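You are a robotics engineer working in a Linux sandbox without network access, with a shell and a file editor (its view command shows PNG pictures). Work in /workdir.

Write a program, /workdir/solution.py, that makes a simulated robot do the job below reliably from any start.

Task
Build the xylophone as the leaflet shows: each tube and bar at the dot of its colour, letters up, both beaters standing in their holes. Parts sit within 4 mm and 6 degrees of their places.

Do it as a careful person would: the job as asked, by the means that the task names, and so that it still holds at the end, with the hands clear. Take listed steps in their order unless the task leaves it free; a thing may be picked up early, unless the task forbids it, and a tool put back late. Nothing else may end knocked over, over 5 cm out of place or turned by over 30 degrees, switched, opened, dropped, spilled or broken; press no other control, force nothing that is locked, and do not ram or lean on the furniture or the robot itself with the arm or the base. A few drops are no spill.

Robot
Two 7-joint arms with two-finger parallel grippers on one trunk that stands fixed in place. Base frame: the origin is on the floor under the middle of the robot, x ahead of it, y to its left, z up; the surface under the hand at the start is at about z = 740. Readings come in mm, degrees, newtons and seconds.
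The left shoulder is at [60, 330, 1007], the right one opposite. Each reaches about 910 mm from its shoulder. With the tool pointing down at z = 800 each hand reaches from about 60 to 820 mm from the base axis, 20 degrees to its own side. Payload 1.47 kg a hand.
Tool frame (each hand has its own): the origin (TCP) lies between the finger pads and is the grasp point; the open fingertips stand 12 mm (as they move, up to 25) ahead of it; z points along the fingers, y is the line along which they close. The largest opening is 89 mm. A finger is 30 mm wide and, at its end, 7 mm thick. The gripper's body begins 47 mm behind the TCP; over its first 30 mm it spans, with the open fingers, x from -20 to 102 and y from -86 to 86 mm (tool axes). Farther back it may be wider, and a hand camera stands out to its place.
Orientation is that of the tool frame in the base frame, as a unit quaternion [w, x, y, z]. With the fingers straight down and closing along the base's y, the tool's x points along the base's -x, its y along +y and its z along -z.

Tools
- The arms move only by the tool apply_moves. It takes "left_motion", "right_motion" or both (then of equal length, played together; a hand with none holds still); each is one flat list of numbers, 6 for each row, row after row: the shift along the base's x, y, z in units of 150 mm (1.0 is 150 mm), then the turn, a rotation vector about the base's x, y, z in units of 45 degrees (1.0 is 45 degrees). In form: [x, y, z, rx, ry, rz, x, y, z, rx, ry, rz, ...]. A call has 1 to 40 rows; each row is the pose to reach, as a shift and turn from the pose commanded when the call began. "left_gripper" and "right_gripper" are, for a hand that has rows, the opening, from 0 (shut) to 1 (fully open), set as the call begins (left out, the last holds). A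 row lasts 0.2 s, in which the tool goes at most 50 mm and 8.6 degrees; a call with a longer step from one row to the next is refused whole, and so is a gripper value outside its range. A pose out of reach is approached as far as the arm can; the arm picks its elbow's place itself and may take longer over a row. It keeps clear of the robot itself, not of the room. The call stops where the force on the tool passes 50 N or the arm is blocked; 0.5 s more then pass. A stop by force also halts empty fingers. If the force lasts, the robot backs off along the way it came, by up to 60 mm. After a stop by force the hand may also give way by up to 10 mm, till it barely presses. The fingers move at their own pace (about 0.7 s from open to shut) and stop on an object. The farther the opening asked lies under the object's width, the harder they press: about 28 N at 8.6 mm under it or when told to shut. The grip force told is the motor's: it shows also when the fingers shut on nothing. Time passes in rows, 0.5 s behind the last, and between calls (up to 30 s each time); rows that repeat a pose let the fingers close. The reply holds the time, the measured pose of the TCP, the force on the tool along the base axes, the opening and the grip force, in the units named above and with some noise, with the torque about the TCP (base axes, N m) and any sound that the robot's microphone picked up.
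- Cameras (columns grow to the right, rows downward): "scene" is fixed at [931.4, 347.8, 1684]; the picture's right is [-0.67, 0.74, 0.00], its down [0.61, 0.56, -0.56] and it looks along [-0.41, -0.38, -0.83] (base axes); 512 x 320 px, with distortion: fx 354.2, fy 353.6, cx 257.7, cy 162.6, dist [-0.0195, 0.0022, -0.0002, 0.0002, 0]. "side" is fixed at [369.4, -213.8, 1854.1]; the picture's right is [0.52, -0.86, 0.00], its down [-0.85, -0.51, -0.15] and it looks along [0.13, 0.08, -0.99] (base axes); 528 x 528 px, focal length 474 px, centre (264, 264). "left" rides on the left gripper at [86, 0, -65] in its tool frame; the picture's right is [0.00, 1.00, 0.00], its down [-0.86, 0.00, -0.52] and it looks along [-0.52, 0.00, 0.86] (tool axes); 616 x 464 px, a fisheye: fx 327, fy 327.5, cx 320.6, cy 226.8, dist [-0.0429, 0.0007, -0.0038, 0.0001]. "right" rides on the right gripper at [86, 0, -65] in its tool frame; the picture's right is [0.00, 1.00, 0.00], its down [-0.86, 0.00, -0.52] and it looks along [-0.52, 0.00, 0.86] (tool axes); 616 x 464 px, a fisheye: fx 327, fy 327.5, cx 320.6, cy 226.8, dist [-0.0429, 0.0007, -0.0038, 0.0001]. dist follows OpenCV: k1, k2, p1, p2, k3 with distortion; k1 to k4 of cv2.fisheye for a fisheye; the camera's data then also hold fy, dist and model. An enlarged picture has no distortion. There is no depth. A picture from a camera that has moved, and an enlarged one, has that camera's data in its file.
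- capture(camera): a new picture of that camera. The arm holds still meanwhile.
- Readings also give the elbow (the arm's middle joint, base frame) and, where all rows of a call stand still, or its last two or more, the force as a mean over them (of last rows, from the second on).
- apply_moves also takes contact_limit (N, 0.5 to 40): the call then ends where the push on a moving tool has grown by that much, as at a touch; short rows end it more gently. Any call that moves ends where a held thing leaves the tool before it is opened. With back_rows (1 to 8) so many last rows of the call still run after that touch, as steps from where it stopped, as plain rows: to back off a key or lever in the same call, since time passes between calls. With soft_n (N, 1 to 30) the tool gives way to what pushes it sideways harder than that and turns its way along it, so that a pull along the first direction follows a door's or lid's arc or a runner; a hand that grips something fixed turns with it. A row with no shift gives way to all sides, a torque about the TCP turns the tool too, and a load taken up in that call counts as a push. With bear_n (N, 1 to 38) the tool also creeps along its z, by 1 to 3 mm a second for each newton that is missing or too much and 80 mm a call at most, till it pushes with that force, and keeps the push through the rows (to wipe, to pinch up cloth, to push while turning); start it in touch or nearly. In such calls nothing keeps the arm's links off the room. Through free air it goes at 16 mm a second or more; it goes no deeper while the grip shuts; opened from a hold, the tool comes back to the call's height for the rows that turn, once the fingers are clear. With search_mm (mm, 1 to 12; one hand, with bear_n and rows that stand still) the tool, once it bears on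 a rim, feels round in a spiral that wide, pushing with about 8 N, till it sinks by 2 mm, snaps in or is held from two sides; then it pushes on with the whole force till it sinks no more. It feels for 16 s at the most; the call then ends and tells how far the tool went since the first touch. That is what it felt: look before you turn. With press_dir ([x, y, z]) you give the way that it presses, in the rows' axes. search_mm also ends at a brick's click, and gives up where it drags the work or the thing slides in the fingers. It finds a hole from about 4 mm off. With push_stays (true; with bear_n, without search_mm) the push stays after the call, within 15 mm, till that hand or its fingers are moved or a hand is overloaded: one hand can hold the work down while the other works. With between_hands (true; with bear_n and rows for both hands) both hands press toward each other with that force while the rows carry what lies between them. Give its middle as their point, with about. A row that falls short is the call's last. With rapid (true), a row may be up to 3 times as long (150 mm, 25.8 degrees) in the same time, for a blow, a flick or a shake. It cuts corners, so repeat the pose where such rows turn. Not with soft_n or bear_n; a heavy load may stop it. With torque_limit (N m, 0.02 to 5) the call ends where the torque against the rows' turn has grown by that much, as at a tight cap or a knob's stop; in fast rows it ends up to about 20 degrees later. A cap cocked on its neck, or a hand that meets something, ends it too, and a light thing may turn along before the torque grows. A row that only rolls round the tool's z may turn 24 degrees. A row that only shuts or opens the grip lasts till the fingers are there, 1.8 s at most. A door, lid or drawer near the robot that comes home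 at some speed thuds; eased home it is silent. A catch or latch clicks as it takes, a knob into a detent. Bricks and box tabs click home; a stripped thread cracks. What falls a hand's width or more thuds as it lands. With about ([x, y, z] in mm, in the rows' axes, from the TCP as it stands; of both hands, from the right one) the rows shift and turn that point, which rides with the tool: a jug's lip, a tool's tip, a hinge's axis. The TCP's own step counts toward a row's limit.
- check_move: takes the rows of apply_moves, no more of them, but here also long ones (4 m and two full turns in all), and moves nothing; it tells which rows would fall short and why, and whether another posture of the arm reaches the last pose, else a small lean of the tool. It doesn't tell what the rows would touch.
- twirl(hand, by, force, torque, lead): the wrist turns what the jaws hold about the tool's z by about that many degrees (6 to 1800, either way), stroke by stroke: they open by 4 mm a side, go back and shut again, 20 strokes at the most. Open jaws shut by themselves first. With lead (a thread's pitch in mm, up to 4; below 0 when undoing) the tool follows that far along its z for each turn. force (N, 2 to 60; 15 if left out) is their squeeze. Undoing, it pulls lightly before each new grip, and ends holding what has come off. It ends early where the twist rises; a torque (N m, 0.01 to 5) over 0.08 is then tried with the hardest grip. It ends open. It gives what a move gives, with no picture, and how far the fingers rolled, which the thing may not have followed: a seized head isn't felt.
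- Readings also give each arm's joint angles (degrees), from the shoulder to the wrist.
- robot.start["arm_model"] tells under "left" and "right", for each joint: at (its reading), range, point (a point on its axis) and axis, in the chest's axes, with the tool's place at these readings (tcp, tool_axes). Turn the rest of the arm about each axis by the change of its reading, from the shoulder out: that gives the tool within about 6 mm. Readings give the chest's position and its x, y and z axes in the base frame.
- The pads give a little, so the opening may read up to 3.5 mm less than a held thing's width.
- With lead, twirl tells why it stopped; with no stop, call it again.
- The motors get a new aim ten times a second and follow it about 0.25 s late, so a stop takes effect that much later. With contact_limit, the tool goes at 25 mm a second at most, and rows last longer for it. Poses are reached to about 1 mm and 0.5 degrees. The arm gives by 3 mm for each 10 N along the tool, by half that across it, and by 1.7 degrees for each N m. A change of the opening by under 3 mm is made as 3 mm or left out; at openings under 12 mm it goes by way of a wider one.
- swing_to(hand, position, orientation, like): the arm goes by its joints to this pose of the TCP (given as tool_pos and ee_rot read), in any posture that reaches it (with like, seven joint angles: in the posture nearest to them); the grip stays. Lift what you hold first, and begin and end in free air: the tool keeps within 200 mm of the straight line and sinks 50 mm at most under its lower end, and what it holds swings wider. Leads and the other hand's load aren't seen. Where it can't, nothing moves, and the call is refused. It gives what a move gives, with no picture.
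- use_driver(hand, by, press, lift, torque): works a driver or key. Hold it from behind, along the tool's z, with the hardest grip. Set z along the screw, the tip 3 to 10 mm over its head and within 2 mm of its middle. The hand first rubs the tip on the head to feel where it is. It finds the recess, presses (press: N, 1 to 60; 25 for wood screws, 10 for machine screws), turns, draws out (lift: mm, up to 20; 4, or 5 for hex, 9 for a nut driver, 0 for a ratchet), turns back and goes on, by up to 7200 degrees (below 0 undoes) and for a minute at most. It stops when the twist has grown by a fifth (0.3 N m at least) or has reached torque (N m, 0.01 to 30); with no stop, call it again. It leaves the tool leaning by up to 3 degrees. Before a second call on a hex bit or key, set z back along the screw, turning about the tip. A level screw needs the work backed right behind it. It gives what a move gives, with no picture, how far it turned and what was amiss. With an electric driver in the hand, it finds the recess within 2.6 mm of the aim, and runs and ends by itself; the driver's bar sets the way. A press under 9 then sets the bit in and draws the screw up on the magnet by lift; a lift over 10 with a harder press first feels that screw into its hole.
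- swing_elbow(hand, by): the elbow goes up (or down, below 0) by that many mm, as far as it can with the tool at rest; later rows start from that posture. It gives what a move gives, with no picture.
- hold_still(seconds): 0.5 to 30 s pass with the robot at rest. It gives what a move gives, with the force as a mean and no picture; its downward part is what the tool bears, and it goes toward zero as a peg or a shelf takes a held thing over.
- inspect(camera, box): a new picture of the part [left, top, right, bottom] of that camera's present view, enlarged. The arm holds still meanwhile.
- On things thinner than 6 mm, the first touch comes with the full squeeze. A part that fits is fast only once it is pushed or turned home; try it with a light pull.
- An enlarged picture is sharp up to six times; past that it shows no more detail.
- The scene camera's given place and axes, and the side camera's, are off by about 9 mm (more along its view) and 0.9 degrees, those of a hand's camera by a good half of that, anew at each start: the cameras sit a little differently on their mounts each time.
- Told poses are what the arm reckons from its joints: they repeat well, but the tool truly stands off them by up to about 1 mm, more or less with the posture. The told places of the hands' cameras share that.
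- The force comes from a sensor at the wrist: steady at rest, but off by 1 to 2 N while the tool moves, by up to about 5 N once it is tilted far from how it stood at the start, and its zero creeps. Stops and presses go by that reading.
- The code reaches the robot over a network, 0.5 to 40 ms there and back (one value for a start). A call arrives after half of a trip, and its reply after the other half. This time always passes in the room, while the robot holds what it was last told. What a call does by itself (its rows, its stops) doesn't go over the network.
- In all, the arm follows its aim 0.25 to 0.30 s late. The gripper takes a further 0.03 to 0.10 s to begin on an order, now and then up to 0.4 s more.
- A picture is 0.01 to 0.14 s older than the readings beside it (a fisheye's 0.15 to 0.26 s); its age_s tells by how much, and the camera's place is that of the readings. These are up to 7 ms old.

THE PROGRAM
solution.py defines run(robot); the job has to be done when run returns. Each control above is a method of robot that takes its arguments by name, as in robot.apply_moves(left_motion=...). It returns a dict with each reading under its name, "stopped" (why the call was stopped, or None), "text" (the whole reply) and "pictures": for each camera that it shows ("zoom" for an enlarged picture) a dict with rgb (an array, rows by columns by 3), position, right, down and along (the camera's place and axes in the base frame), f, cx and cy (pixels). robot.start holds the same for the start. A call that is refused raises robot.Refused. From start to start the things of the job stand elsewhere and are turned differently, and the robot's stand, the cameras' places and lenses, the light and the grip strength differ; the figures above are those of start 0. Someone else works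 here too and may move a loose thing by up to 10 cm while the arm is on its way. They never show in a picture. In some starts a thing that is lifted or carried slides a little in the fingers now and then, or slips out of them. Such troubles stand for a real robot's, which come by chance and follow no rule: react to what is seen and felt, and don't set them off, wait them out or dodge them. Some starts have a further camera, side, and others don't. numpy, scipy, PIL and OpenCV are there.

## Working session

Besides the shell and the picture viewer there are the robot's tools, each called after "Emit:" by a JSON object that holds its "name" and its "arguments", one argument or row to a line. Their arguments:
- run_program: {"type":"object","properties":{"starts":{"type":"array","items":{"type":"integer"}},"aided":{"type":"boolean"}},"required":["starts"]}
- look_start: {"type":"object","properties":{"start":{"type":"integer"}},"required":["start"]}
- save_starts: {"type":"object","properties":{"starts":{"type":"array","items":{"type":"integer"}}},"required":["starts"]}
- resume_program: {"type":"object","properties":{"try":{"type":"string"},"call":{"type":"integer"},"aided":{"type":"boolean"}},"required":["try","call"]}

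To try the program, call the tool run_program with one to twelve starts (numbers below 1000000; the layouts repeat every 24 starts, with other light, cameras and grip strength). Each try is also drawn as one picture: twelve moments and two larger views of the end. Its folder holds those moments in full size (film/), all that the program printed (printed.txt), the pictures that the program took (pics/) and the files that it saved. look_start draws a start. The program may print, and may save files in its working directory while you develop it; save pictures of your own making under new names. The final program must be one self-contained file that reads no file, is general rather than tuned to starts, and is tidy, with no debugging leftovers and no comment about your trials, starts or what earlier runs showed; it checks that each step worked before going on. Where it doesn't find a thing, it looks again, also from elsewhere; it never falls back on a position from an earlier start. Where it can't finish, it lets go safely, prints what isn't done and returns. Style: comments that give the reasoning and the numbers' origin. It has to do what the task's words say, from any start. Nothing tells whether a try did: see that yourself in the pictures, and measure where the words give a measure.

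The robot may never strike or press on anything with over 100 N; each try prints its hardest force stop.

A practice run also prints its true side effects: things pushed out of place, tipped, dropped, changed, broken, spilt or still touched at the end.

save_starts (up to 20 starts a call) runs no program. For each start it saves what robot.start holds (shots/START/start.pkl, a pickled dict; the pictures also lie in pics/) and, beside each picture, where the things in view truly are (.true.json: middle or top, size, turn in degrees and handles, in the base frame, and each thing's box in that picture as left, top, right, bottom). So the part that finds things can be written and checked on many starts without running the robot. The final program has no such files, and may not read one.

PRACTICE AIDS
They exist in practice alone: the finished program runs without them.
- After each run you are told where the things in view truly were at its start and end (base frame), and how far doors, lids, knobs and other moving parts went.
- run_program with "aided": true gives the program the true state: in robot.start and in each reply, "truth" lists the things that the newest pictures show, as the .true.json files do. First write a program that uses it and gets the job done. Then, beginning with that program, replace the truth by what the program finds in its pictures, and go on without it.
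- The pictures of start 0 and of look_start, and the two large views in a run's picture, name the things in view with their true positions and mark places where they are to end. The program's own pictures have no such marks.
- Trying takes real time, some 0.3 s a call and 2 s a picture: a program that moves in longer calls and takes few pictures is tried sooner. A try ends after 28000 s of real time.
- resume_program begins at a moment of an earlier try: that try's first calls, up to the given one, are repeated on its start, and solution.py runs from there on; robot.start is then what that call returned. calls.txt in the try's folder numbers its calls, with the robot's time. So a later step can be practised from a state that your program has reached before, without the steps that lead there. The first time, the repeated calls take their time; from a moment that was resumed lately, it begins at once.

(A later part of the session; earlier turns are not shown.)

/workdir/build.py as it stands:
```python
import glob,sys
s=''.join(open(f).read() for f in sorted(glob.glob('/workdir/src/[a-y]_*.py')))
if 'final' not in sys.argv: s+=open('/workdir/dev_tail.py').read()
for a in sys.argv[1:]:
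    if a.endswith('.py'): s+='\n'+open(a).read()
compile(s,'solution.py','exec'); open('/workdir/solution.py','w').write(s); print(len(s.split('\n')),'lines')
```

View /tmp/v154.png

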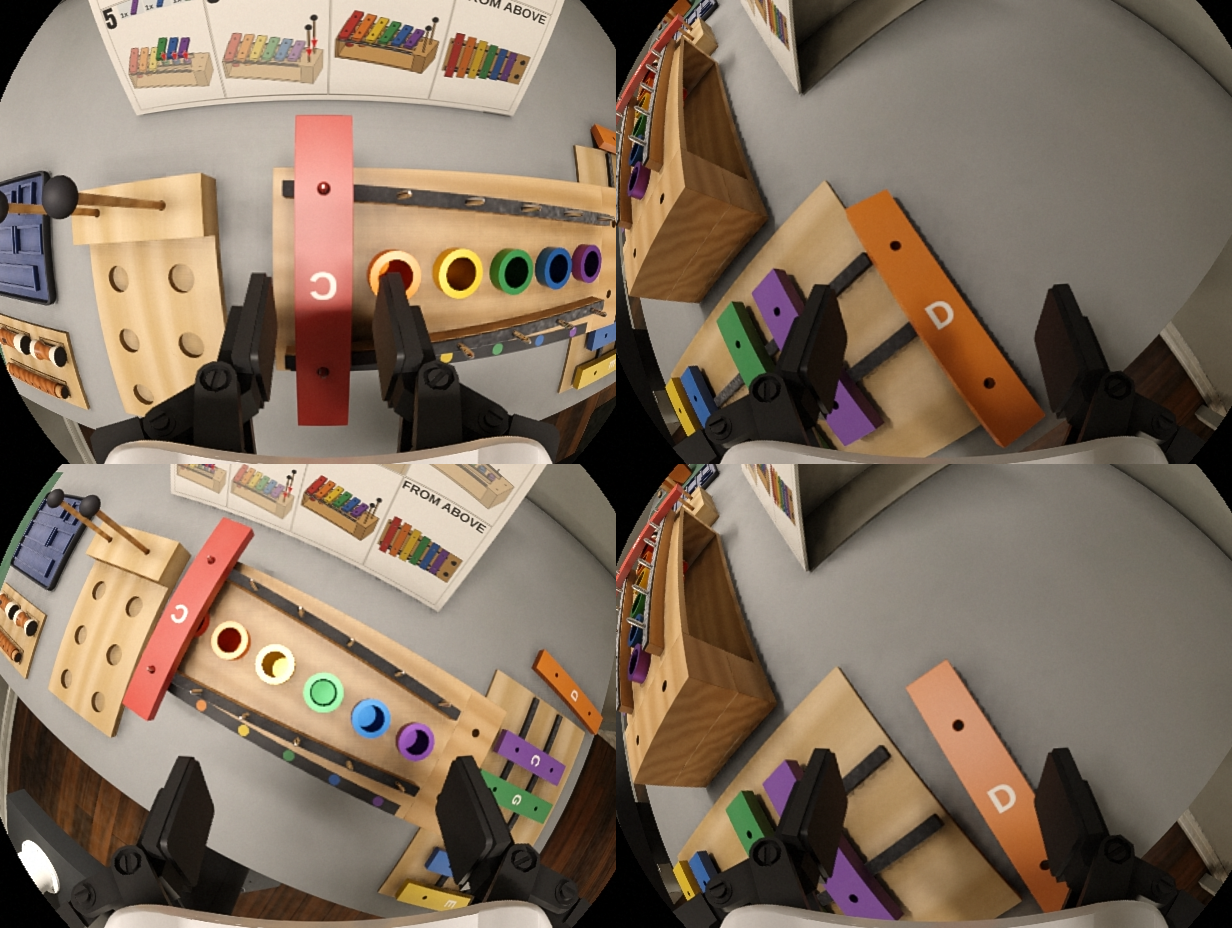

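```bash
cd /workdir; sed -n 113,200p src/h_job.py; sed -n 376,460p src/h_job.py
```

```text
    def look_from(self, hover, plan, part):
        """Measures the part from the hover. From there it may be hidden, or at the picture's
        edge; so if it isn't clear, a look from straight above is taken too."""
        self.travel(plan.arm, hover, plan.opening)
        known = part.T
        mark = self.look_closely(self.arm.look(), part)
        if mark < SURE and not part.seated:
            seen, part.T = part.T, known
            view = self.look_at(apply(known, part.middle), 200, arm=plan.arm)
            if self.look_closely(view, part) < mark and not part.seated:
                part.T = seen
            self.travel(plan.arm, hover, plan.opening)

    def approach(self, part):
        """Brings a hand over the part and returns the plan, or None if the part is in its place.

        The part may be moved while the arm is on its way, so the last look comes last.
        """
        seen_from = None
        for attempt in range(8):
            if part.T is None:
                self.search(part)
            if part.seated:
                return None
            plan, before = self.plan(part), apply(part.T, part.middle)
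            hover = plan.arm.within_reach(backed(plan.tool, HOVER))
            if seen_from is not None and plan.arm is self.arm and norm(gap(seen_from, hover)) < 18:
                return plan
            self.look_from(hover, plan, part)
            seen_from = None if part.T is None else hover
            if part.T is None:
                part.missed.append(plan.tool)
            # In a tight spot each look may favour another grip, and one of them has to be tried.
            elif attempt > 2 and not part.seated and norm(apply(part.T, part.middle) - before) < 6:
                return plan._replace(tool=pose(apply(part.T, part.middle) - before) @ plan.tool)
        raise Setback("it couldn't be seen clearly")

    def pick(self, part, plan):
        arm = self.arm
        part.missed.append(plan.tool)
        part.fumbles += 1
        # A lying beater is thin, and a picture tells its height badly; so the table is felt for.
        feel = 12 * (part in self.beaters and part.T[2, 2] < 0.5)
        touched = arm.move(backed(plan.tool, 40), backed(plan.tool, -feel), step=5,
                           opening=plan.opening, contact_limit=TOUCH + 1)
        off = gap(plan.tool, arm.tool)[:3]
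        if off[2] > 4 or norm(off) > 4 + feel:
            raise Setback("the fingers met something on the way down")
        if touched:         # the tips come forward as they shut
            self.go(raised(arm.tool, 2))
        arm.set_fingers(0)
        # Taken askew, it may only turn once it is lifted.
        widest = max(plan.grip.span + 8, plan.opening - 16)
        if not arm.holds or not plan.grip.span - 8 < arm.width < widest:
            raise Setback(f"the fingers shut to {arm.width:.0f} mm, not {plan.grip.span:.0f}")
        # The fingers centre the part between them.
        astray = (inv(arm.tool) @ plan.tool @ plan.grip.T - plan.grip.T)[:3, 3]
        self.grip = plan.grip._replace(T=pose(astray * [1, 0, 1]) @ plan.grip.T)
        self.trust, self.misses = 0.0, []
        part.missed.pop()
        part.fumbles = 0
        part.lose(part.T[:3, 3])
        self.go(raised(arm.tool, part.lift), step=15)

    def drag(self, part, plan):
        """The pads hold better than the table, so the part comes along under the fingertips."""
        arm = self.arm
        part.fumbles = 0
        arm.set_fingers(0)
        self.go(backed(plan.tool, 14))
        # Something low may be in its way, so this drag isn't to be tried twice.
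        part.stood += [apply(part.T, part.middle) + plan.drag * t for t in (0, 1)]
        if not arm.move(raised(plan.tool, -14), step=2, contact_limit=TOUCH):
            raise Setback("the fingertips didn't meet it")
        self.go(pose(plan.drag) @ arm.tool, step=5, bear_n=6, press_dir=[0, 0, -1])
        part.T = pose(plan.drag) @ part.T
        self.go(backed(arm.tool, HOVER))

    # ------------------------------------------------------------ with the part in hand

    @property
    def held(self):
        """The pose of the part in the hand."""
        return self.arm.tool @ self.grip.T

    def feel_hold(self):
        if not self.arm.holds:
            raise Setback("it slipped out of the fingers")
    def let_go(self, part):
        arm = self.arm
        part.T, self.grip = self.held, None
        arm.set_fingers(max(arm.width + SLACKEN + 1, 14))   # in a hold, the opening reads low
        self.go(backed(arm.tool, 28), step=10)
        self.go(arm.within_reach(backed(arm.tool, 30)))

    def recover(self, part):
        """After a setback: leaves the hand empty and in free air."""
        arm = self.arm
        if self.grip and arm.holds:
            self.trust = 0.0
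            with contextlib.suppress(Setback):
                return self.set_down(part, self.stands(arm, part))
        if self.grip:
            part.lose(self.held[:3, 3])
            self.grip = None
        if arm:
            arm.set_fingers(max(arm.width + SLACKEN, 36))
            arm.move(arm.within_reach(backed(arm.tool, HOVER)))

    # ------------------------------------------------------------ the whole

    def install(self, part):
        """Works on the part till it is seen in its place, or three approaches in a row fail."""
        fruitless, upset = 0, False
        for _ in range(ATTEMPTS):
            if part.seated or fruitless == 3:
                return
            fruitless += 1
            try:
                if upset:
                    self.review_frame()
                    upset = False
                plan = self.approach(part)
                fruitless = 0
                if plan is None:
                    return
                if plan.grip is None:
                    self.drag(part, plan)
                    continue
                self.pick(part, plan)
                if plan.stands:
                    self.set_down(part, plan.stands)
                else:
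                    self.insert(part)
            except Setback as setback:
                print(f"{part.name}: {setback}")
                if isinstance(setback, Lost):
                    return
                self.recover(part)
                upset = True

    def inspect(self):
        """A last look at all that shows; the tubes were checked before they were covered."""
        self.review_frame()
        for parts in (self.bars[:3], self.bars[3:], self.beaters):
            middle = np.mean([part.place[:3, 3] for part in parts], 0)
            view = self.look_at(apply(self.frame.T, middle), 230, 20)
            for part in parts:
                if part.seated:
                    self.check(view, part)

    def build(self):
        for arm in (self.left, self.right):
            arm.swing(arm.home)
        self.take_stock()
        for _ in range(2):
            for part in self.parts:
                # A bar would cover the hole for its tube.
                if part not in self.bars or self.tubes[part.slot].seated:
                    self.install(part)
            self.inspect()
            if all(part.seated for part in self.parts):
                break


def run(robot):
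    job = Job(robot)
    for step in (job.build, job.park):
        try:
            step()
        except Setback as setback:
            print(setback)
    missing = [part.name for part in job.parts if not part.seated]
```

```bash
cd /workdir; cat src/e_arm.py | sed -n 1,260p; cat dev_tail.py; cat lg.sh
```

```text
# ---------------------------------------------------------------- the hand

CAMERA = np.array([86.0, 0.0, -65.0])       # in the tool's frame
SIGHT = np.array([-0.517, 0.0, 0.856])
OPEN = 89.0


def fingertip(width):
    """How far the tips stand ahead of the TCP: they swing on 55 mm links, from 12 to 25 mm."""
    return np.sqrt(55.0 ** 2 - (width / 2 - 9) ** 2) - 30.0


def finger_solids(T, width):
    """Pad, backing plate, knuckle and outer link of both fingers, as seen from the side."""
    tip, inner = fingertip(width), width / 2
    solids = []
    for s in (1, -1):
        solids += [Solid(T, (-15, s * inner, tip - 38), (15, s * (inner + 7), tip)),
                   Solid(T, (-12, s * (inner + 7), tip - 40), (12, s * (inner + 13), tip - 7)),
                   Solid(T, (-18, s * (inner + 2), -47), (18, s * (inner + 20), tip - 38)),
                   Solid(T, (-14, s * (inner + 20), -75), (14, s * (inner + 43), tip - 50))]
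    return solids


def body_solids(T):
    """The gripper's body, the camera on its bracket and the wrist."""
    return [Solid(T, (-22, -52, -77), (22, 52, -47)), Solid(T, (-46, -56, -160), (40, 56, -77)),
            Solid(T, (40, -25, -110), (104, 25, -47)), cylinder(T, 55, -300, -160)]


def tool_axes(azimuth, tilt, lean=0.0):
    """Fingers down, camera on the azimuth's side; the fingers then tilted toward that side
    (at 31 degrees the camera looks straight down) and leaned across it."""
    return turn(Z, azimuth) @ turn(X, lean) @ turn(Y, -tilt) @ turn(X, 180)


@functools.lru_cache(None)
def hand_points(width):
    """Points all over the hand, in the tool's frame; closest on the fingers' ends."""
    fingers = finger_solids(np.eye(4), width)
    return np.vstack([*(solid.surface(step) for solid, step in zip(fingers, (4, 4, 9, 12) * 2)),
                      *(solid.surface(22) for solid in body_solids(np.eye(4)))])


def azimuth(T):
    return wrap(heading(T[:3, 1]) + 90)


def backed(T, distance):
    """The tool drawn upward along its pads, so that they don't brush what lies between them."""
    return pose(unit(Z - T[:3, 1] * T[2, 1]) * distance) @ T


class Setback(Exception):
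    """A step didn't work out."""


class Lost(Setback):
    """A part is nowhere to be seen."""


class Arm:
    """One arm with its gripper and camera."""

    # From the arm model: the last joint lies 247 mm behind the TCP and 76 mm beside the wrist;
    # upper arm and forearm measure 298 and 351 mm, and their sum is the longest stretch.
    HAND, OFFSET, UPPER, FORE = 247.0, 76.0, 298.0, 351.0
    LONGEST = UPPER + FORE - 9

    def __init__(self, robot, readings, side):
        self.robot, self.readings, self.side = robot, readings, side
        chest = pose(readings["chest position"], np.transpose(readings["chest axes"]))
        self.shoulder = apply(chest, readings["arm_model"][side]["point"][0])
        self.sign = np.sign(self.shoulder[1])
        self.home = pose((430, self.sign * 450, TABLE + 360)) @ tool_axes(0, 25)
        self.mount, self.white = np.zeros(6), None

    @property
    def tool(self):
        w, *xyz = self.readings[f"{self.side}_ee_rot"]
        axes = Rotation.from_quat([*xyz, w]).as_matrix()
        return pose(self.readings[f"{self.side}_tool_pos"], axes)

    @property
    def width(self):
        return self.readings[f"{self.side}_width"]

    @property
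    def holds(self):
        """Whether shut fingers have something between them; a beater's shaft is the thinnest."""
        return self.width > 2.5

    def wrist(self, T):
        """Where the wrist is for that pose of the tool, counted from the shoulder."""
        axis = T[:3, 2]
        last = T[:3, 3] - self.HAND * axis - self.shoulder
        return last - self.OFFSET * unit(last - axis * (last @ axis))

    def twist(self, T):
        """About the last joint's angle, which ends at 175 degrees each way."""
        return wrap(azimuth(T) - heading(T[:3, 3] - self.HAND * T[:3, 2] - self.shoulder))

    def forearm(self, T):
        """The wrist's place and the direction from it to the elbow, which is taken to be up;
        then the angles by which the hand is bent down and aside from the forearm's own axis."""
        wrist = self.wrist(T)
        stretch, out = norm(wrist), unit(wrist)
        cosine = (self.FORE ** 2 + stretch ** 2 - self.UPPER ** 2) / (2 * self.FORE * stretch)
        cosine = min(1.0, cosine)
        back = unit(Z - out * out[2]) * np.sqrt(1 - cosine ** 2) - out * cosine
        # That axis points 13 degrees lower than the line from the elbow.
        across = unit(np.cross(wrist, Z))
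        under = np.cross(across, back) * np.cos(np.radians(13)) + back * np.sin(np.radians(13))
        return self.shoulder + wrist, back, *np.degrees(np.arcsin([under, across] @ T[:3, 2]))

    def strain(self, T):
        """0 for a pose that the arm takes easily, more near its limits, infinite beyond them."""
        if T[2, 2] > -0.2:
            return np.inf
        wrist, _, down, aside = self.forearm(T)
        stretch, twist = norm(wrist - self.shoulder), abs(self.twist(T))
        if not 190 < stretch < self.LONGEST or twist > 150:
            return np.inf
        # With the hand in line with the forearm or above it, the wrist flips and loses reach.
        bend = np.hypot(down, aside) if down > 0 else abs(aside) + down / 2
        return (2 * ramp(stretch, 590, self.LONGEST) ** 2 + ramp(twist, 20, 150)
                + 8 * ramp(bend, 38, 5) ** 2)

    def flips(self, A, B):
        """Whether the hand passes above the forearm's line on its way from A to B."""
        (down_a, aside_a), (down_b, aside_b) = (self.forearm(T)[2:] for T in (A, B))
        return aside_a * aside_b < 0 and down_a + down_b < 30

    def room(self, poses, width, solids):
        """How far, up to 30 mm, the hand at these poses and the arm stay from the solids."""
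        T = poses[0]
        wrist, back, down, aside = self.forearm(T)
        wrists = [wrist]
        if down < 10 - abs(aside) / 4:      # flipped, it hangs below the last joint
            wrists.append(apply(T, -Z * self.HAND) - self.OFFSET * unit(Z - T[:3, 2] * T[2, 2]))
        hand = np.vstack([apply(P, hand_points(round(width))) for P in poses])
        # The forearm is 55 mm in radius, and the wrist's housing stands out by 80.
        return min(clearance(hand, solids, 30),
                   clearance(wrist + np.outer([70, 140], back), solids) - 55,
                   clearance(np.array(wrists), solids, 112) - 82)

    def within_reach(self, T):
        """T, drawn toward the shoulder as far as it takes."""
        for _ in range(60):
            if norm(self.wrist(T)) < self.LONGEST:
                break
            T = pose(5 * unit((self.shoulder - T[:3, 3]) * [1, 1, 0])) @ T
        return T

    def viewpoint(self, target, bearing, tilt, distance):
        """The tool's pose that aims the camera at the target; bearing 0 is from the shoulder."""
        axes = tool_axes(heading(target - self.shoulder) + bearing, tilt)
        return self.within_reach(pose(target - apply(axes, CAMERA + SIGHT * distance)) @ axes)

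    def between(self, A, B, step):
        """Rows of poses from A to B. The tool's axis takes the shortest way, and the roll about
        it the way that stays within the last joint's range."""
        shift = B[:3, 3] - A[:3, 3]
        swing = unit(np.cross(A[:3, 2], B[:3, 2])) * angle(A[:3, 2], B[:3, 2])
        expected = self.twist(A) - self.twist(B)
        roll = expected + wrap(heading((inv(turn(swing, 1) @ A) @ B)[:2, 0]) - expected)
        # A row may turn by 8.6 degrees at most.
        n = int(max(norm(shift) / step, np.hypot(norm(swing), roll) / min(7.5, step / 2))) + 1
        return [nudge(A, np.r_[shift, swing] * t) @ turn(Z, roll * t)
                for t in np.arange(1, n + 1) / n]

    def call(self, name, **arguments):
        try:
            reply = getattr(self.robot, name)(**arguments)
        except self.robot.Refused as refusal:
            raise Setback(f"the robot refused: {refusal}") from refusal
        self.readings.update(reply)
        return reply["stopped"] and reply["stopped"].split(";")[0]

    def play(self, start, path, opening=None, **options):
        rows = [gap(start, T) / [150, 150, 150, 45, 45, 45] for T in path]
        options[f"{self.side}_motion"] = np.ravel(rows).tolist()
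        if opening is not None:
            options[f"{self.side}_gripper"] = min(1.0, float(opening) / OPEN)
        return self.call("apply_moves", **options)

    def move(self, *waypoints, step=40.0, **options):
        """Goes straight from pose to pose. Returns why it was stopped, or None."""
        path = [self.tool]
        for goal in waypoints:
            if norm(gap(path[-1], goal)) > 0.01 or len(path) == 1:
                path += self.between(path[-1], goal, step)
        path += path[-1:] * 2       # the arm and its pictures lag by up to 0.55 s
        for i in range(0, len(path) - 1, 22):       # 22 rows stay below half a turn
            stopped = self.play(path[i], path[i + 1:i + 23], **options)
            if stopped:
                return stopped
        return None

    def set_fingers(self, opening):
        """Three rows leave the fingers time for a late start."""
        self.play(self.tool, [self.tool] * 3, opening)

    def swing(self, T):
        """Goes by the joints into the posture with the elbow up and the wrist bent down."""
        x, y, z, w = Rotation.from_matrix(T[:3, :3]).as_quat().tolist()
        like = [-self.sign * heading(self.wrist(T)), 0, 0, 100, 0, 90, self.sign * self.twist(T)]
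        try:
            return self.call("swing_to", hand=self.side, position=T[:3, 3].tolist(),
                             orientation=[w, x, y, z], like=[float(joint) for joint in like])
        except Setback:
            return self.move(T)

    def look(self):
        picture = self.robot.capture(camera=self.side)["pictures"][self.side]
        if self.white is None:
            self.white = white_of(picture["rgb"])
        own = finger_solids(self.tool, self.width) + body_solids(self.tool)[:1]
        return View(picture, self.mount, self.white, own)

    def enlarge(self, view, point):
        """What lies round the point in the view just taken, 3.3 times as large."""
        half, size = 92, np.array(view.rgb.shape[1::-1])
        middle = np.clip(view.project(point), half, size - half).astype(int)
        box = np.r_[middle - half, middle + half].tolist()
        reply = self.robot.inspect(camera=self.side, box=box)
        return View(reply["pictures"]["zoom"], self.mount, self.white, view.screens)


# ======================================================== development tracing
import pickle, time as _time, traceback, builtins
_L=[]; _V=[]; _F=[]; _J=[None]
def _n(*a):
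    _L.append(' '.join(str(x) for x in a))
def _r(v,k=1): return '['+' '.join('%g'%(x+0) for x in np.round(np.asarray(v,float),k))+']'
def _wrap(cls,name,after=None,before=None):
    f=getattr(cls,name)
    def g(self,*a,**k):
        if before: before(self,*a,**k)
        r=f(self,*a,**k)
        if after: after(self,r,*a,**k)
        return r
    setattr(cls,name,g)
_calls=[0]; CAP=[1100,1000]
def _call(s,r,name,**k):
    _calls[0]+=1; R=s.readings
    if _calls[0]>CAP[0] or _time.process_time()>CAP[1]: raise RuntimeError('development cap')
    _n(f"  #{_calls[0]} {s.side[0]} {name[:5]} n{len(k.get(s.side+'_motion',[]))//6}",{a:(round(b,2) if isinstance(b,float) else b) for a,b in k.items() if 'motion' not in a and a not in('position','orientation','like','hand')} or '',R[s.side+'_tool_pos'],'F',R[s.side+'_wrist_force'],'w',s.width,'q',[int(x) for x in R[s.side+'_joint angles']],'t',R['time_s'],r or '')
    if 'short' in R['text'] or 'thud' in R['text']: _n('   TEXT',[l for l in R['text'].split('\n') if 'short' in l or 'thud' in l])
_wrap(Arm,'call',_call)
class _Tap:
    def __init__(s,robot): s._r=robot; s.start=robot.start; s.Refused=robot.Refused; s.truth=None
    def __getattr__(s,k): return getattr(s._r,k)
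    def capture(s,**k):
        r=s._r.capture(**k); _calls[0]+=1; s.truth=r.get('truth'); s.pic={a:b for a,b in r['pictures'][k['camera']].items() if a!='rgb'}; return r
    def inspect(s,**k):
        r=s._r.inspect(**k); _calls[0]+=1; s.pic={a:b for a,b in r['pictures']['zoom'].items() if a!='rgb'}; return r
def _look(s,v,*a):
    v.id=len(_V); _V.append(dict(side=s.side,pic=s.robot.pic,mount=s.mount,white=s.white,tool=s.tool,width=s.width,truth=s.robot.truth,call=_calls[0],frame=_J[0].frame.T,even=_J[0].even.astype(np.uint8),block=[(b.T,b.half) for b in _J[0].board.block],board=[(b.T,b.half) for b in _J[0].board.slab],parts=[(p.T,p.seated) for p in _J[0].parts],grip=getattr(_J[0],'grip',None) and tuple(_J[0].grip)))
    _n(f"  #{_calls[0]} VIEW {v.id}")
_wrap(Arm,'look',_look); _wrap(Arm,'enlarge',_look)
def _fit(s,r,view,shape,guess,*a,**k):
    _F.append((view.id,getattr(shape,'name',type(shape).__name__.lower()) if not isinstance(shape,Shape) else shape.edges.__name__.split('_')[0],s.T,s.support,s.count))
_wrap(Fit,'__init__',_fit)
def _tr(part,T):
    t=_V[-1]['truth']
    if not t or T is None: return ''
    name=part.name.replace('tube','resonator') if 'beater' not in part.name else 'xylophone beater'
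    c=apply(T,part.middle if 'beater' not in part.name else (0,0,-80.5)); q=[x for x in t if x['name']==name]
    if not q: return 'truth?'
    q=min(q,key=lambda x:norm(c-x['centre'])); return f"err{_r(c-q['centre'],0)} tilt{angle(T[:3,2],Z):.0f}/{q['tilt']}"
_wrap(Scene,'calibrate_camera',lambda s,r,arm:_n('CAL',arm.side,_r(arm.mount,2),'frame',_r(s.frame.T[:3,3]),round(heading(s.frame.T[:3,0]),1)))
_wrap(Scene,'spot',lambda s,r,v,part,c,rad,rests,*a,**k:_n(' SPOT' if len(rests)>6 else ' spot','v%d'%v.id,part.name,round(r[0],2),r[1] is not None and _r(r[1][:3,3],0),_tr(part,r[1])))
_wrap(Scene,'look_closely',lambda s,r,v,part:_n(' close','v%d'%v.id,round(r,2),part.T is not None and _r(part.T[:3,3],0),_tr(part,part.T)))
_old=[None,None]
_wrap(Scene,'follow_frame',lambda s,r,*a:_n(' frame',r,round(_F[-1][3],2),_F[-1][4],_r(gap(_old[0],s.frame.T),2)),lambda s,*a:_old.__setitem__(0,s.frame.T))
def _gd(T): return f"az{azimuth(T):.0f} tilt{np.degrees(np.arctan2(T[2,0],-T[2,2])):.0f} lean{np.degrees(np.arcsin(T[2,1])):.0f}"
_wrap(Job,'pick',None,lambda s,part,r:_n(' PICK',round(r.cost,1),r.arm.side[0],_gd(r.tool),'open',round(r.opening),'STAGE' if r.stands else 'direct'))
_wrap(Job,'drag',None,lambda s,part,r:_n(' DRAG',round(r.cost,1),r.arm.side[0],_gd(r.tool),_r(r.drag,0)))
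def _bs(v,part): 
    f=[f for f in _F if f[0]==v.id and f[1] in (part.name,'ball')]; return f"{f[0][3]:.2f}/{f[0][4]}"+(f" best{max(x[3] for x in f):.2f}" if len(f)>1 else '') if f else '-'
_wrap(Job,'measure_grip',lambda s,r,v,part:_n(' grip','v%d'%v.id,_bs(v,part),_r(gap(_old[0],s.grip.T)),_tr(part,s.arm.tool@s.grip.T)),lambda s,*a:_old.__setitem__(0,s.grip.T))
_wrap(Job,'steer',lambda s,r,*a,**k:k.get('step')==1.5 and _n(' peck','MISS' if r else 'in',_gd(s.arm.tool)))
_wrap(Job,'measure_tip',lambda s,r,v,part:_n(' tip','v%d'%(len(_V)-1),_r(gap(_old[0],s.grip.T)),'sup %.2f'%max(f[3] for f in _F if f[0]==len(_V)-1 and f[1]=='tip'),'socket %.2f'%_F[-1][3],_r(gap(_old[1],s.frame.T)[:2]),_tr(part,s.arm.tool@s.grip.T)),lambda s,*a:_old.__setitem__(slice(0,2),[s.grip.T,s.frame.T]))
_wrap(Job,'let_go',lambda s,r,part:_n(' let go',_r(part.T[:3,3],0),'tilt',round(angle(part.T[:3,2],Z))))
_wrap(Scene,'check',lambda s,r,v,part:_n(' CHECK' if part.seated else ' CHECK-NO','v%d'%v.id,part.name,round(_F[-1][3],2),_r(gap(s.frame.T@part.place,_F[-1][2])),_tr(part,_F[-1][2])))
_wrap(Job,'install',None,lambda s,part:part.seated or _n('INSTALL',part.name,'call',_calls[0],'cpu',round(_time.process_time())))
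_wrap(Job,'__init__',lambda s,r,*a:_J.__setitem__(0,s))
_wrap(Setback,'__init__',lambda s,r,*a:_n('SETBACK #%d'%_calls[0],*a))
def inject(chance,seed,most=2):
    """development only: lets the part fall somewhere on the way"""
    rng=np.random.default_rng(seed); go=Scene.go; carry=Scene.carry; state={'on':False}; count={}
    def carry2(s,goal,load=(),*a):
        key=sum(p.seated for p in s.parts)
        state['on']=bool(load) and norm(gap(s.arm.tool,goal)[:3])>90 and count.get(key,0)<most and rng.random()<(chance if key<12 else 2*chance)
        count[key]=count.get(key,0)+state['on']
        carry(s,goal,load,*a)
    def go2(s,*w,**k):
        if not state['on']: return go(s,*w,**k)
        state['on']=False; i=int(rng.integers(1,max(2,len(w)*0.6))); go(s,*w[:i],**k); s.arm.move(*w[i:i+3],opening=s.arm.width+10,**k); s.arm.set_fingers(0)
        _n('INJECT at',_r(s.arm.tool[:3,3],0)); raise Setback('injected drop')
    Scene.carry=carry2; Scene.go=go2
_run=run
def run(robot):
    try: DEV(_Tap(robot)) if 'DEV' in globals() else _run(_Tap(robot))
    except Exception: _n(traceback.format_exc()); print(traceback.format_exc()[-700:])
    _n('END call',_calls[0],'cpu',round(_time.process_time()))
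    open('log.txt','w').write('\n'.join(_L)+'\n'); pickle.dump((_V,_F),open('log.pkl','wb'))
_wrap(Scene,'note_board',lambda s,r:_n('BOARD',s.board.block and (_r(s.board.block[0].T[:2,3]),round(heading(s.board.block[0].T[:3,0]),1),round(_F[-1][3],2),_F[-1][4])))
#!/bin/bash
# lg.sh run [pattern] : condensed log
for d in /workdir/runs/$1; do echo "== $d"; grep -v "^  #" $d/log.txt | grep -v "^ spot\|astray\|^ frame True" | sed 's/np.float64//g' | cut -c1-${2:-150}; done
```

```bash
cd /workdir; python3 build.py; md5sum solution.py; cat runs/030_start152/printed.txt
```

```text
2242 lines
4378e480206ce0988da3f66537cb84bd  solution.py
purple tube: the fingers shut to 0 mm, not 33
The xylophone is built.
```

Emit:
{"name": "run_program", "arguments": {
  "starts": [154,152]
}}

```text
start 154: the program ran to its end; ended at 687 s after 390 calls; force stops 0; side effects: none; picture: runs/031_start154/film.png
truly, at the start (base frame, mm): xylophone frame middle [653.0, -35.0, 810.0], turned -92.0 degrees; red resonator middle [639.0, 320.0, 788.0], turned -88.0 degrees; red bar middle [581.0, -330.0, 760.0], turned 180.0 degrees; orange resonator middle [486.0, 145.0, 778.0], turned -64.0 degrees; orange bar middle [789.0, -363.0, 753.0], turned -5.0 degrees; yellow resonator middle [642.0, 240.0, 779.0], turned -88.0 degrees; yellow bar middle [465.0, -330.0, 760.0], turned 180.0 degrees; green resonator middle [569.0, 318.0, 774.0], turned -88.0 degrees; green bar middle [639.0, -330.0, 760.0], turned 180.0 degrees; blue resonator middle [588.0, 375.0, 766.0], turned -8.0 degrees; blue bar middle [523.0, -330.0, 760.0], turned 180.0 degrees; purple resonator middle [572.0, 238.0, 766.0], turned -88.0 degrees; purple bar middle [697.0, -330.0, 760.0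], turned 180.0 degrees; xylophone beater middle [711.0, 324.0, 838.0], turned -88.0 degrees; xylophone beater middle [711.0, 242.0, 838.0], turned -88.0 degrees; bar board middle [610.0, -330.0, 746.0], turned -90.0 degrees
truly, at the end (base frame, mm): xylophone frame middle [653.0, -35.0, 810.0], turned -92.0 degrees; red resonator middle [658.0, 103.0, 809.0], turned -120.0 degrees; red bar middle [658.0, 103.0, 865.0], turned 88.0 degrees; orange resonator middle [656.0, 57.0, 814.0], turned -67.0 degrees; orange bar middle [656.0, 58.0, 865.0], turned -92.0 degrees; yellow resonator middle [655.0, 11.0, 818.0], turned -108.0 degrees; yellow bar middle [654.0, 10.0, 865.0], turned -92.0 degrees; green resonator middle [653.0, -34.0, 823.0], turned -134.0 degrees; green bar middle [653.0, -35.0, 865.0], turned -93.0 degrees; blue resonator middle [651.0, -80.0, 826.0], turned -58.0 degrees; blue bar middle [651.0, -80.0, 865.0], turned -92.0 degrees; purple resonator middle [650.0, -126.0, 830.0], turned -122.0 degrees; purple bar middle [650.0, -127.0, 865.0], turned -92.0 degrees; xylophone beater middle [683.0, -183.0, 882.0], turned -121.0 degrees; xylophone beater middle [612.0, -179.0, 883.0], turned -90.0 degrees; recorder foot joint middle [530.0, 480.0, 762.0], turned -90.0 degrees
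orange bar: the fingers shut to 0 mm, not 34
The xylophone is built.

start 152: the program ran to its end; ended at 678 s after 382 calls; force stops 0; side effects: none; picture: runs/031_start152/film.png
truly, at the start (base frame, mm): xylophone frame middle [475.0, -4.0, 810.0], turned -85.0 degrees; red resonator middle [554.0, 330.0, 788.0], turned -89.0 degrees; red bar middle [545.0, -317.0, 760.0], turned 179.0 degrees; orange resonator middle [615.0, 179.0, 778.0], turned 78.0 degrees; orange bar middle [719.0, -319.0, 760.0], turned 179.0 degrees; yellow resonator middle [555.0, 250.0, 779.0], turned -89.0 degrees; yellow bar middle [430.0, -332.0, 760.0], turned -9.0 degrees; green resonator middle [484.0, 329.0, 774.0], turned -89.0 degrees; green bar middle [603.0, -317.0, 760.0], turned 179.0 degrees; blue resonator middle [414.0, 328.0, 771.0], turned -89.0 degrees; blue bar middle [487.0, -316.0, 760.0], turned 179.0 degrees; purple resonator middle [671.0, 166.0, 761.0], turned 85.0 degrees; purple bar middle [661.0, -318.0, 760.0], turned 179.0 degrees; xylophone beater middle [623.0, 331.0, 837.0], turned -89.0 degrees; xylophone beater middle [625.0, 251.0, 837.0], turned -89.0 degrees; bar board middle [574.0, -317.0, 746.0], turned -91.0 degrees
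truly, at the end (base frame, mm): xylophone frame middle [475.0, -4.0, 810.0], turned -85.0 degrees; red resonator middle [462.0, 134.0, 809.0], turned -114.0 degrees; red bar middle [461.0, 135.0, 865.0], turned 95.0 degrees; orange resonator middle [466.0, 89.0, 814.0], turned 83.0 degrees; orange bar middle [466.0, 88.0, 865.0], turned 95.0 degrees; yellow resonator middle [470.0, 42.0, 818.0], turned -129.0 degrees; yellow bar middle [470.0, 42.0, 865.0], turned -85.0 degrees; green resonator middle [474.0, -4.0, 823.0], turned -70.0 degrees; green bar middle [475.0, -3.0, 865.0], turned 95.0 degrees; blue resonator middle [479.0, -49.0, 826.0], turned -145.0 degrees; blue bar middle [480.0, -50.0, 865.0], turned 95.0 degrees; purple resonator middle [482.0, -95.0, 830.0], turned 63.0 degrees; purple bar middle [483.0, -95.0, 865.0], turned 94.0 degrees; xylophone beater middle [453.0, -153.0, 883.0], turned -99.0 degrees; xylophone beater middle [523.0, -147.0, 882.0], turned -113.0 degrees; recorder foot joint middle [480.0, 480.0, 762.0], turned -90.0 degrees
The xylophone is built.
```

```bash
cd /workdir; python3 build.py final; md5sum solution.py; grep -n "INSTALL orange bar" runs/031_start154/log.txt; awk '/INSTALL orange bar/{f=1} /INSTALL yellow bar/{f=0} f' runs/031_start154/log.txt | cut -c1-220 | head -50; sed -n 208,218p runs/031_start154/calls.txt
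```

```text
2160 lines
aa81896c7ee547b4ce582d3a51a5e8ee  solution.py
312:INSTALL orange bar call 208 cpu 53
INSTALL orange bar call 208 cpu 53
  #209 r apply n4  [650.9, 102.5, 1013.0] F [-0.2, 0.4, 0.4] w 39.1 q [37, 36, 6, 67, -30, 56, 57] t 379.2 
  #210 r swing n0  [788.1, -382.7, 1026.9] F [0.2, 0.2, 0.3] w 39.1 q [-31, 56, 37, 42, 14, 75, -57] t 382.3 
  #211 r apply n7 {'right_gripper': 0.86} [802.5, -383.4, 837.7] F [-0.3, 0.1, 0.6] w 76.0 q [-31, 67, 35, 52, 14, 59, -69] t 384.3 
  #212 VIEW 46
 close v46 0.9 [792 -364 760] 
 PICK 14.1 r az50 tilt44 lean-16 open 76 direct
  #213 r apply n14 {'contact_limit': 6, 'right_gripper': 0.86} [790.5, -375.3, 780.3] F [-0.1, 0.0, 0.3] w 76.0 q [-33, 70, 36, 58, 15, 53, -73] t 390.0 
  #214 r apply n3 {'right_gripper': 0.0} [791.5, -375.5, 786.1] F [-0.7, 0.3, 7.4] w 0.0 q [-33, 70, 36, 58, 16, 53, -73] t 392.0 
SETBACK #214 the fingers shut to 0 mm, not 34
  #215 r apply n3 {'right_gripper': 0.4} [791.6, -376.2, 786.9] F [-0.1, -0.9, 2.8] w 36.0 q [-33, 70, 36, 58, 16, 53, -73] t 394.0 
  #216 r apply n4  [802.5, -385.6, 838.2] F [0.1, 0.3, 0.3] w 36.0 q [-32, 68, 36, 51, 15, 60, -69] t 395.4 
  #217 r apply n7  [782.8, -383.6, 1027.8] F [0.0, 0.4, 0.5] w 36.0 q [-32, 54, 37, 45, 16, 75, -58] t 397.3 
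  #218 r swing n0  [615.8, -53.1, 1018.0] F [-0.1, 0.0, 0.3] w 36.0 q [-22, 12, 51, 111, -18, 31, 12] t 399.6 
  #219 r apply n3 {'right_gripper': 1.0} [616.7, -53.6, 1018.1] F [-0.1, 0.2, 0.1] w 88.8 q [-22, 12, 51, 110, -18, 31, 12] t 400.8 
  #220 VIEW 47
 frame True 0.83 382 [0.47 0.55 -0.55 0.01 0.01 0]
  #221 r apply n3 {'right_gripper': 0.86} [616.7, -53.6, 1018.1] F [-0.2, 0.3, 0.1] w 76.0 q [-22, 12, 51, 110, -18, 31, 12] t 404.5 
  #222 r swing n0  [790.7, -361.2, 1028.4] F [-0.3, 0.2, 0.1] w 76.0 q [-28, 55, 33, 43, 19, 75, -57] t 406.6 
  #223 r apply n7 {'right_gripper': 0.86} [804.9, -359.4, 836.2] F [-0.1, 0.3, 0.4] w 76.0 q [-28, 66, 32, 53, 20, 58, -70] t 408.6 
  #224 VIEW 48
 spot v48 orange bar 1.0 [811 -370 756] 
 close v48 1.0 [811 -370 756] 
  #225 r apply n3 {'right_gripper': 0.67} [804.9, -359.6, 837.3] F [-0.1, 0.6, 0.5] w 58.8 q [-28, 66, 32, 53, 20, 58, -70] t 412.1 
  #226 r apply n8  [805.0, -375.2, 836.1] F [-0.4, 0.2, 0.6] w 58.8 q [-23, 62, 26, 54, 7, 56, -82] t 414.3 
  #227 VIEW 49
 close v49 0.98 [810 -370 755] 
 PICK 7.3 r az66 tilt30 lean1 open 59 direct
  #228 r apply n14 {'contact_limit': 6, 'right_gripper': 0.67} [807.8, -376.1, 777.5] F [0.6, -0.5, 2.1] w 58.8 q [-21, 70, 25, 46, 6, 57, -83] t 418.6 
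  #229 r apply n3 {'right_gripper': 0.0} [807.9, -376.6, 777.7] F [2.4, -1.0, 2.4] w 32.9 q [-22, 70, 25, 47, 6, 57, -84] t 420.2 
  #230 r apply n5  [808.0, -375.9, 806.7] F [-0.2, 0.1, -0.5] w 32.4 q [-22, 68, 25, 47, 6, 59, -82] t 421.8 
  #231 r apply n22  [723.0, -146.0, 991.6] F [0.0, 0.5, -0.4] w 32.4 q [2, 24, 14, 90, 0, 39, -16] t 426.9 
  #232 r apply n17  [647.7, 57.4, 1005.5] F [0.2, 0.2, -0.5] w 32.4 q [38, 28, 0, 81, -25, 48, 53] t 430.8 
  #233 VIEW 50
 grip v50 0.96/95 best0.96 [-0.7 -1 0.4 1.1 1.1 -3.7] 
 frame True 0.97 303 [-0.27 -0.25 0.73 -0.01 -0.01 0.05]
  #234 r apply n9  [648.0, 56.1, 926.8] F [-0.1, -0.1, -0.4] w 32.4 q [39, 33, -2, 86, -28, 41, 62] t 433.4 
  #235 VIEW 51
 grip v51 0.99/96 best0.99 [-0.2 0.1 0.4 0 0 0] 
 frame True 0.96 253 [0.01 -0.16 -0.28 0.03 -0.01 -0.05]
  #236 r apply n3  [647.7, 56.0, 924.5] F [-0.5, -0.2, -0.4] w 32.4 q [39, 33, -2, 86, -28, 40, 62] t 434.7 
  #237 r apply n3  [648.8, 55.6, 921.3] F [-0.2, -0.3, -0.5] w 32.4 q [39, 33, -2, 86, -28, 40, 62] t 435.9 
  #238 r apply n10 {'contact_limit': 5} [648.3, 57.0, 909.8] F [0.1, 0.1, -0.7] w 32.4 q [39, 34, -3, 86, -28, 39, 62] t 438.5 
 peck in az-6 tilt30 lean-1
  #239 r apply n6 {'contact_limit': 6} [648.4, 56.8, 895.7] F [-0.3, 0.0, -0.4] w 32.4 q [40, 35, -3, 87, -29, 37, 63] t 440.3 
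  #240 r apply n3 {'right_gripper': 0.44} [648.4, 56.7, 895.7] F [-0.3, -0.2, 0.1] w 39.1 q [40, 35, -3, 87, -29, 37, 63] t 441.7 
  #241 r apply n5  [648.1, 56.7, 923.8] F [-0.1, -0.2, 0.2] w 39.1 q [39, 33, -2, 86, -28, 40, 62] t 443.3 
  #242 r apply n3  [648.1, 56.0, 953.7] F [-0.2, -0.1, 0.2] w 39.1 q [39, 31, -2, 84, -26, 43, 60] t 444.4 
 let go [655 57 872] tilt 0
  #243 VIEW 52
208 375.4 s capture
209 379.2 s apply_moves
210 382.3 s swing_to
211 384.3 s apply_moves
212 384.3 s capture
213 390.0 s apply_moves
214 392.0 s apply_moves
215 394.0 s apply_moves
216 395.4 s apply_moves
217 397.3 s apply_moves
218 399.6 s swing_to
```

```bash
cd /workdir; for d in runs/0[12]*_start* runs/03*_start*; do s=${d##*start}; if [ $((s % 24)) -eq 10 ]; then echo "$d: $(cat $d/printed.txt | tr '\n' '|' | cut -c1-200)"; fi; done; echo; grep -H "fingers shut\|met something" runs/02[0-9]_start*/printed.txt runs/03*/printed.txt | cut -c1-120 | tail -40
```

```text
runs/016_start34: orange bar: the fingers shut to 0 mm, not 34|The xylophone is built.|
runs/018_start58: orange bar: the fingers shut to 0 mm, not 34|orange bar: the fingers met something on the way down|orange bar: the right arm was stopped: stopped in row 3 (right hand): the held thing left the tool|or
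runs/019_start58: orange tube: injected drop|purple tube: injected drop|orange bar: the fingers shut to 0 mm, not 34|orange bar: it isn't seen well in the fingers|beater 1: injected drop|beater 1: it can't be put there
runs/020_start82: blue tube: the fingers shut to 0 mm, not 33|orange bar: the fingers shut to 0 mm, not 33|orange bar: the right arm was stopped: stopped in row 3 (right hand): the held thing left the tool|orange bar: 
runs/021_start58: orange tube: injected drop|purple tube: injected drop|orange bar: the fingers shut to 0 mm, not 33|orange bar: the fingers shut to 0 mm, not 33|orange bar: it isn't seen well in the fingers|beater 1: 
runs/024_start106: orange bar: the fingers shut to 0 mm, not 34|The xylophone is built.|
runs/025_start130: yellow tube: the left arm was stopped: stopped in row 5 (left hand): the held thing left the tool|yellow tube: the left arm was stopped: stopped in row 13 (left hand): the arm was blocked (hand on som
runs/026_start10: orange tube: injected drop|swing|    return self.call("swing_to", hand=self.side, position=T[:3, 3].tolist(),|           ~~~~~~~~~^^^^^^^^^^^^^^^^^^^^^^^^^^^^^^^^^^^^^^^^^^^^^^^^^^^^^^^^|             
runs/030_start154: orange bar: the fingers shut to 0 mm, not 34|The xylophone is built.|
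runs/031_start154: orange bar: the fingers shut to 0 mm, not 34|The xylophone is built.|

runs/020_start82/printed.txt:blue tube: the fingers shut to 0 mm, not 33
runs/020_start82/printed.txt:orange bar: the fingers shut to 0 mm, not 33
runs/020_start82/printed.txt:orange bar: the fingers met something on the way down
runs/020_start95/printed.txt:orange bar: the fingers met something on the way down
runs/021_start29/printed.txt:yellow tube: the fingers met something on the way down
runs/021_start29/printed.txt:green tube: the fingers shut to 0 mm, not 33
runs/021_start29/printed.txt:yellow bar: the fingers met something on the way down
runs/021_start33/printed.txt:blue tube: the fingers met something on the way down
runs/021_start58/printed.txt:orange bar: the fingers shut to 0 mm, not 33
runs/021_start58/printed.txt:orange bar: the fingers shut to 0 mm, not 33
runs/021_start62/printed.txt:orange tube: the fingers met something on the way down
runs/021_start62/printed.txt:orange tube: the fingers met something on the way down
runs/021_start62/printed.txt:orange tube: the fingers met something on the way down
runs/021_start62/printed.txt:yellow bar: the fingers met something on the way down
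runs/021_start62/printed.txt:yellow bar: the fingers met something on the way down
runs/022_start96/printed.txt:purple tube: the fingers shut to 0 mm, not 33
runs/024_start106/printed.txt:orange bar: the fingers shut to 0 mm, not 34
runs/024_start107/printed.txt:purple bar: the fingers shut to 0 mm, not 32
runs/025_start125/printed.txt:purple tube: the fingers shut to 0 mm, not 33
runs/025_start130/printed.txt:orange bar: the fingers shut to 0 mm, not 34
runs/026_start14/printed.txt:orange bar: the fingers shut to 0 mm, not 32
runs/026_start17/printed.txt:yellow tube: the fingers met something on the way down
runs/026_start21/printed.txt:beater 1: the fingers met something on the way down
runs/027_start140/printed.txt:red tube: the fingers met something on the way down
runs/027_start140/printed.txt:red tube: the fingers met something on the way down
runs/027_start140/printed.txt:red tube: the fingers met something on the way down
runs/027_start140/printed.txt:red tube: the fingers met something on the way down
runs/027_start140/printed.txt:red tube: the fingers met something on the way down
runs/027_start140/printed.txt:red tube: the fingers met something on the way down
runs/027_start140/printed.txt:red tube: the fingers met something on the way down
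runs/027_start140/printed.txt:red tube: the fingers met something on the way down
runs/029_start0/printed.txt:red tube: the fingers met something on the way down
runs/029_start0/printed.txt:red tube: the fingers met something on the way down
runs/030_start152/printed.txt:purple tube: the fingers shut to 0 mm, not 33
runs/030_start154/printed.txt:orange bar: the fingers shut to 0 mm, not 34
runs/031_start154/printed.txt:orange bar: the fingers shut to 0 mm, not 34
```

```bash
cd /workdir; cat src/f_plan.py | sed -n 1,260p
```

```text
# ---------------------------------------------------------------- choosing a grip

HOVER = 60.0        # above the grip: the fingers are clear and the camera is close
SLACKEN = 6.0       # the fingers open by this much to let go; bars lie only 14 mm apart
# Where parts may be left: 50 mm inside the table's near and right edges, and before the leaflet.
ROOM = Solid(np.eye(4), (495, -320, 0), (820, 500, 2000))
HANDY = 700.0       # beyond this x, the hands reach only some of the grips

# The tool's pose at the part and the fingers' opening on the way there. Then either a grip (with
# the puts on the table, if it can't go to its place directly) or the shift by which it is dragged.
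Plan = namedtuple("Plan", "cost arm tool opening grip stands drag", defaults=(None, None, None))
# The part's pose when it is down, and how far above that it may be, or is to be, let go.
Put = namedtuple("Put", "cost goal drop")


def cheapest(options, examine, bound=np.inf):
    """Examines (least possible cost, option) pairs in turn till none can beat the best."""
    best = None
    for least, option in sorted(options, key=lambda pair: pair[0]):
        if least >= bound:
            break
        result = examine(least, option, bound)
        if result and result.cost < bound:
            best, bound = result, result.cost
    return best


def effort(arm, start, T, lift):
    """The arm's strain at T and above it. Turning costs a little, so that a choice is kept."""
    strain = arm.strain(T)
    if strain == np.inf:
        return strain
    return max(strain, arm.strain(raised(T, lift))) + norm(gap(start, T)[3:]) / 150


def reluctance(part, T):
    """What has failed once would likely fail again."""
    return 7 * sum(norm(gap(T, missed)) < 20 for missed in part.missed)


def best_pick(arm, part, grip, solids, bound):
    def examine(cost, option, _):
        T, wider = option
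        if arm.room([T], grip.span, solids) < 0.5:
            return None
        if wider and clearance(part.points(raised(T @ grip.T, 5)), solids) < 3:
            return None
        for margin in (16, 8):
            opening = min(grip.span + wider + margin, OPEN)
            free = arm.room([backed(T, d) for d in (0, 18, 40, 80)], opening, solids)
            if free > 1.5:
                cost += 2 * ramp(free, 6, 1.5) + ramp(margin, 16, 8) + reluctance(part, T)
                return Plan(cost, arm, T, opening, grip)
        return None

    options = []
    for spin, skew in itertools.product(part.spins, [s for s in part.skews if abs(s) / 6 < bound]):
        T = part.T @ turn(Z, spin) @ inv(grip.T)
        if skew:
            pivot = pose(apply(T, (-8 * np.sign(T[2, 0]), 0, 18)))      # where the pads meet it
            T = pivot @ turn(Z, skew) @ inv(pivot) @ T
        options.append((abs(skew) / 6 + effort(arm, arm.tool, T, part.lift), (T, 0.75 * abs(skew))))
    return cheapest(options, examine, bound)


def best_put(arm, start, part, grip, puts, solids, bound=np.inf):
    """The best of the puts, spun as suits the arm and let go as low as the hand has room for."""
    def examine(cost, put, _):
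        for drop in np.arange(0, put.drop + 0.1, 2):
            T = raised(put.goal, drop) @ inv(grip.T)
            way_out = (backed(T, d) for d in (0, 12, 30, 60))
            if all(arm.room([P], grip.span + SLACKEN, solids) > 1.5 for P in way_out):
                cost += reluctance(part, put.goal @ inv(grip.T))
                return Put(cost + drop / 5 + 4 * arm.flips(start, T), put.goal, drop)
        return None

    options = []
    for spin in part.spins:
        spun = turn(Z, spin)
        hand = spun @ inv(grip.T)
        options += [(put.cost + effort(arm, start, put.goal @ hand, part.travel + 10),
                     put._replace(goal=put.goal @ spun)) for put in puts if put.cost < bound]
    return cheapest(options, examine, bound)


def best_drag(arm, part, solids, clutter):
    """A way to draw the part into the open, with the shut fingers' tips pressed on its top."""
    points = part.points(part.T)
    middle, lowest = points.mean(0), points[:, 2].min()
    axis = np.linalg.svd(points - middle, full_matrices=False)[2][0]
    along, extent = heading(axis), (points - middle) @ axis
    # What it rests on is not in its way.
    beside = [s for s in (*solids, clutter) if s.high[2] > lowest + 6]

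    def gaps(shift):
        return clearance((points + shift)[:, None], beside, 50)

    def examine(cost, option, _):
        T, shift = option
        way = [pose(shift * t) @ T for t in (0.3, 0.6, 1)]
        if arm.strain(way[-1]) < np.inf and arm.room(way, 0, solids) > 2:
            return Plan(cost, arm, T, 14, drag=shift)
        return None

    # Where to: not into anything or off the deck, and best to an open, handy spot that is new.
    shifts, tight = [], np.clip(gaps(0).min(), -8, 0) - 2
    for yaw, distance in itertools.product(along + np.arange(0, 360, 22.5), (20, 48, 90)):
        shift = turn(Z, yaw)[:3, 0] * distance
        goal, cramped = middle + shift, 50 - gaps(shift).mean()
        borne = clearance(np.array([[*goal[:2], lowest - 50]]), solids) < -10
        if borne and all(gaps(shift * t).min() > tight for t in np.linspace(0.2, 1, 5)):
            outlying = max(0, ROOM.distance(goal) + 20, goal[0] - HANDY - 40)
            again = sum(norm(goal - spot) < 30 for spot in part.stood)
            shifts.append((cramped / 2 + outlying / 5 + distance / 20 + 10 * again, shift))
    # How: with the hand's lowest point on its middle, or else near one of its ends.
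    options = []
    for yaw, tilt, lean in itertools.product(along + np.arange(0, 360, 30), (0, 31, 50, -20),
                                             (0, 22, -22, 40, -40)):
        axes = tool_axes(yaw, tilt, lean)
        hand = apply(axes, hand_points(0))
        tip = hand[hand[:, 2] < hand[:, 2].min() + 1].mean(0)
        for extra, at in zip((2, 0, 2), np.linspace(extent.min() + 12, extent.max() - 12, 3)):
            top = np.r_[(middle + at * axis)[:2], points[np.abs(extent - at) < 8, 2].max()]
            T = pose(top - tip) @ axes
            least = extra + abs(tilt) / 60 + abs(lean) / 20 + effort(arm, arm.tool, T, HOVER)
            if (least < np.inf and arm.room([T], 0, solids) > 2
                    and arm.room([backed(T, HOVER)], 14, solids) > 2):
                least += reluctance(part, T)
                options += [(least + cost, (T, shift)) for cost, shift in shifts]
    return cheapest(options, examine)
```

```bash
cd /workdir; cat > solution.py <<'E'
def run(robot):
    print(robot.start["stopped"])
    print(robot.start["text"][:900])
E
```

```text
(no output)
```

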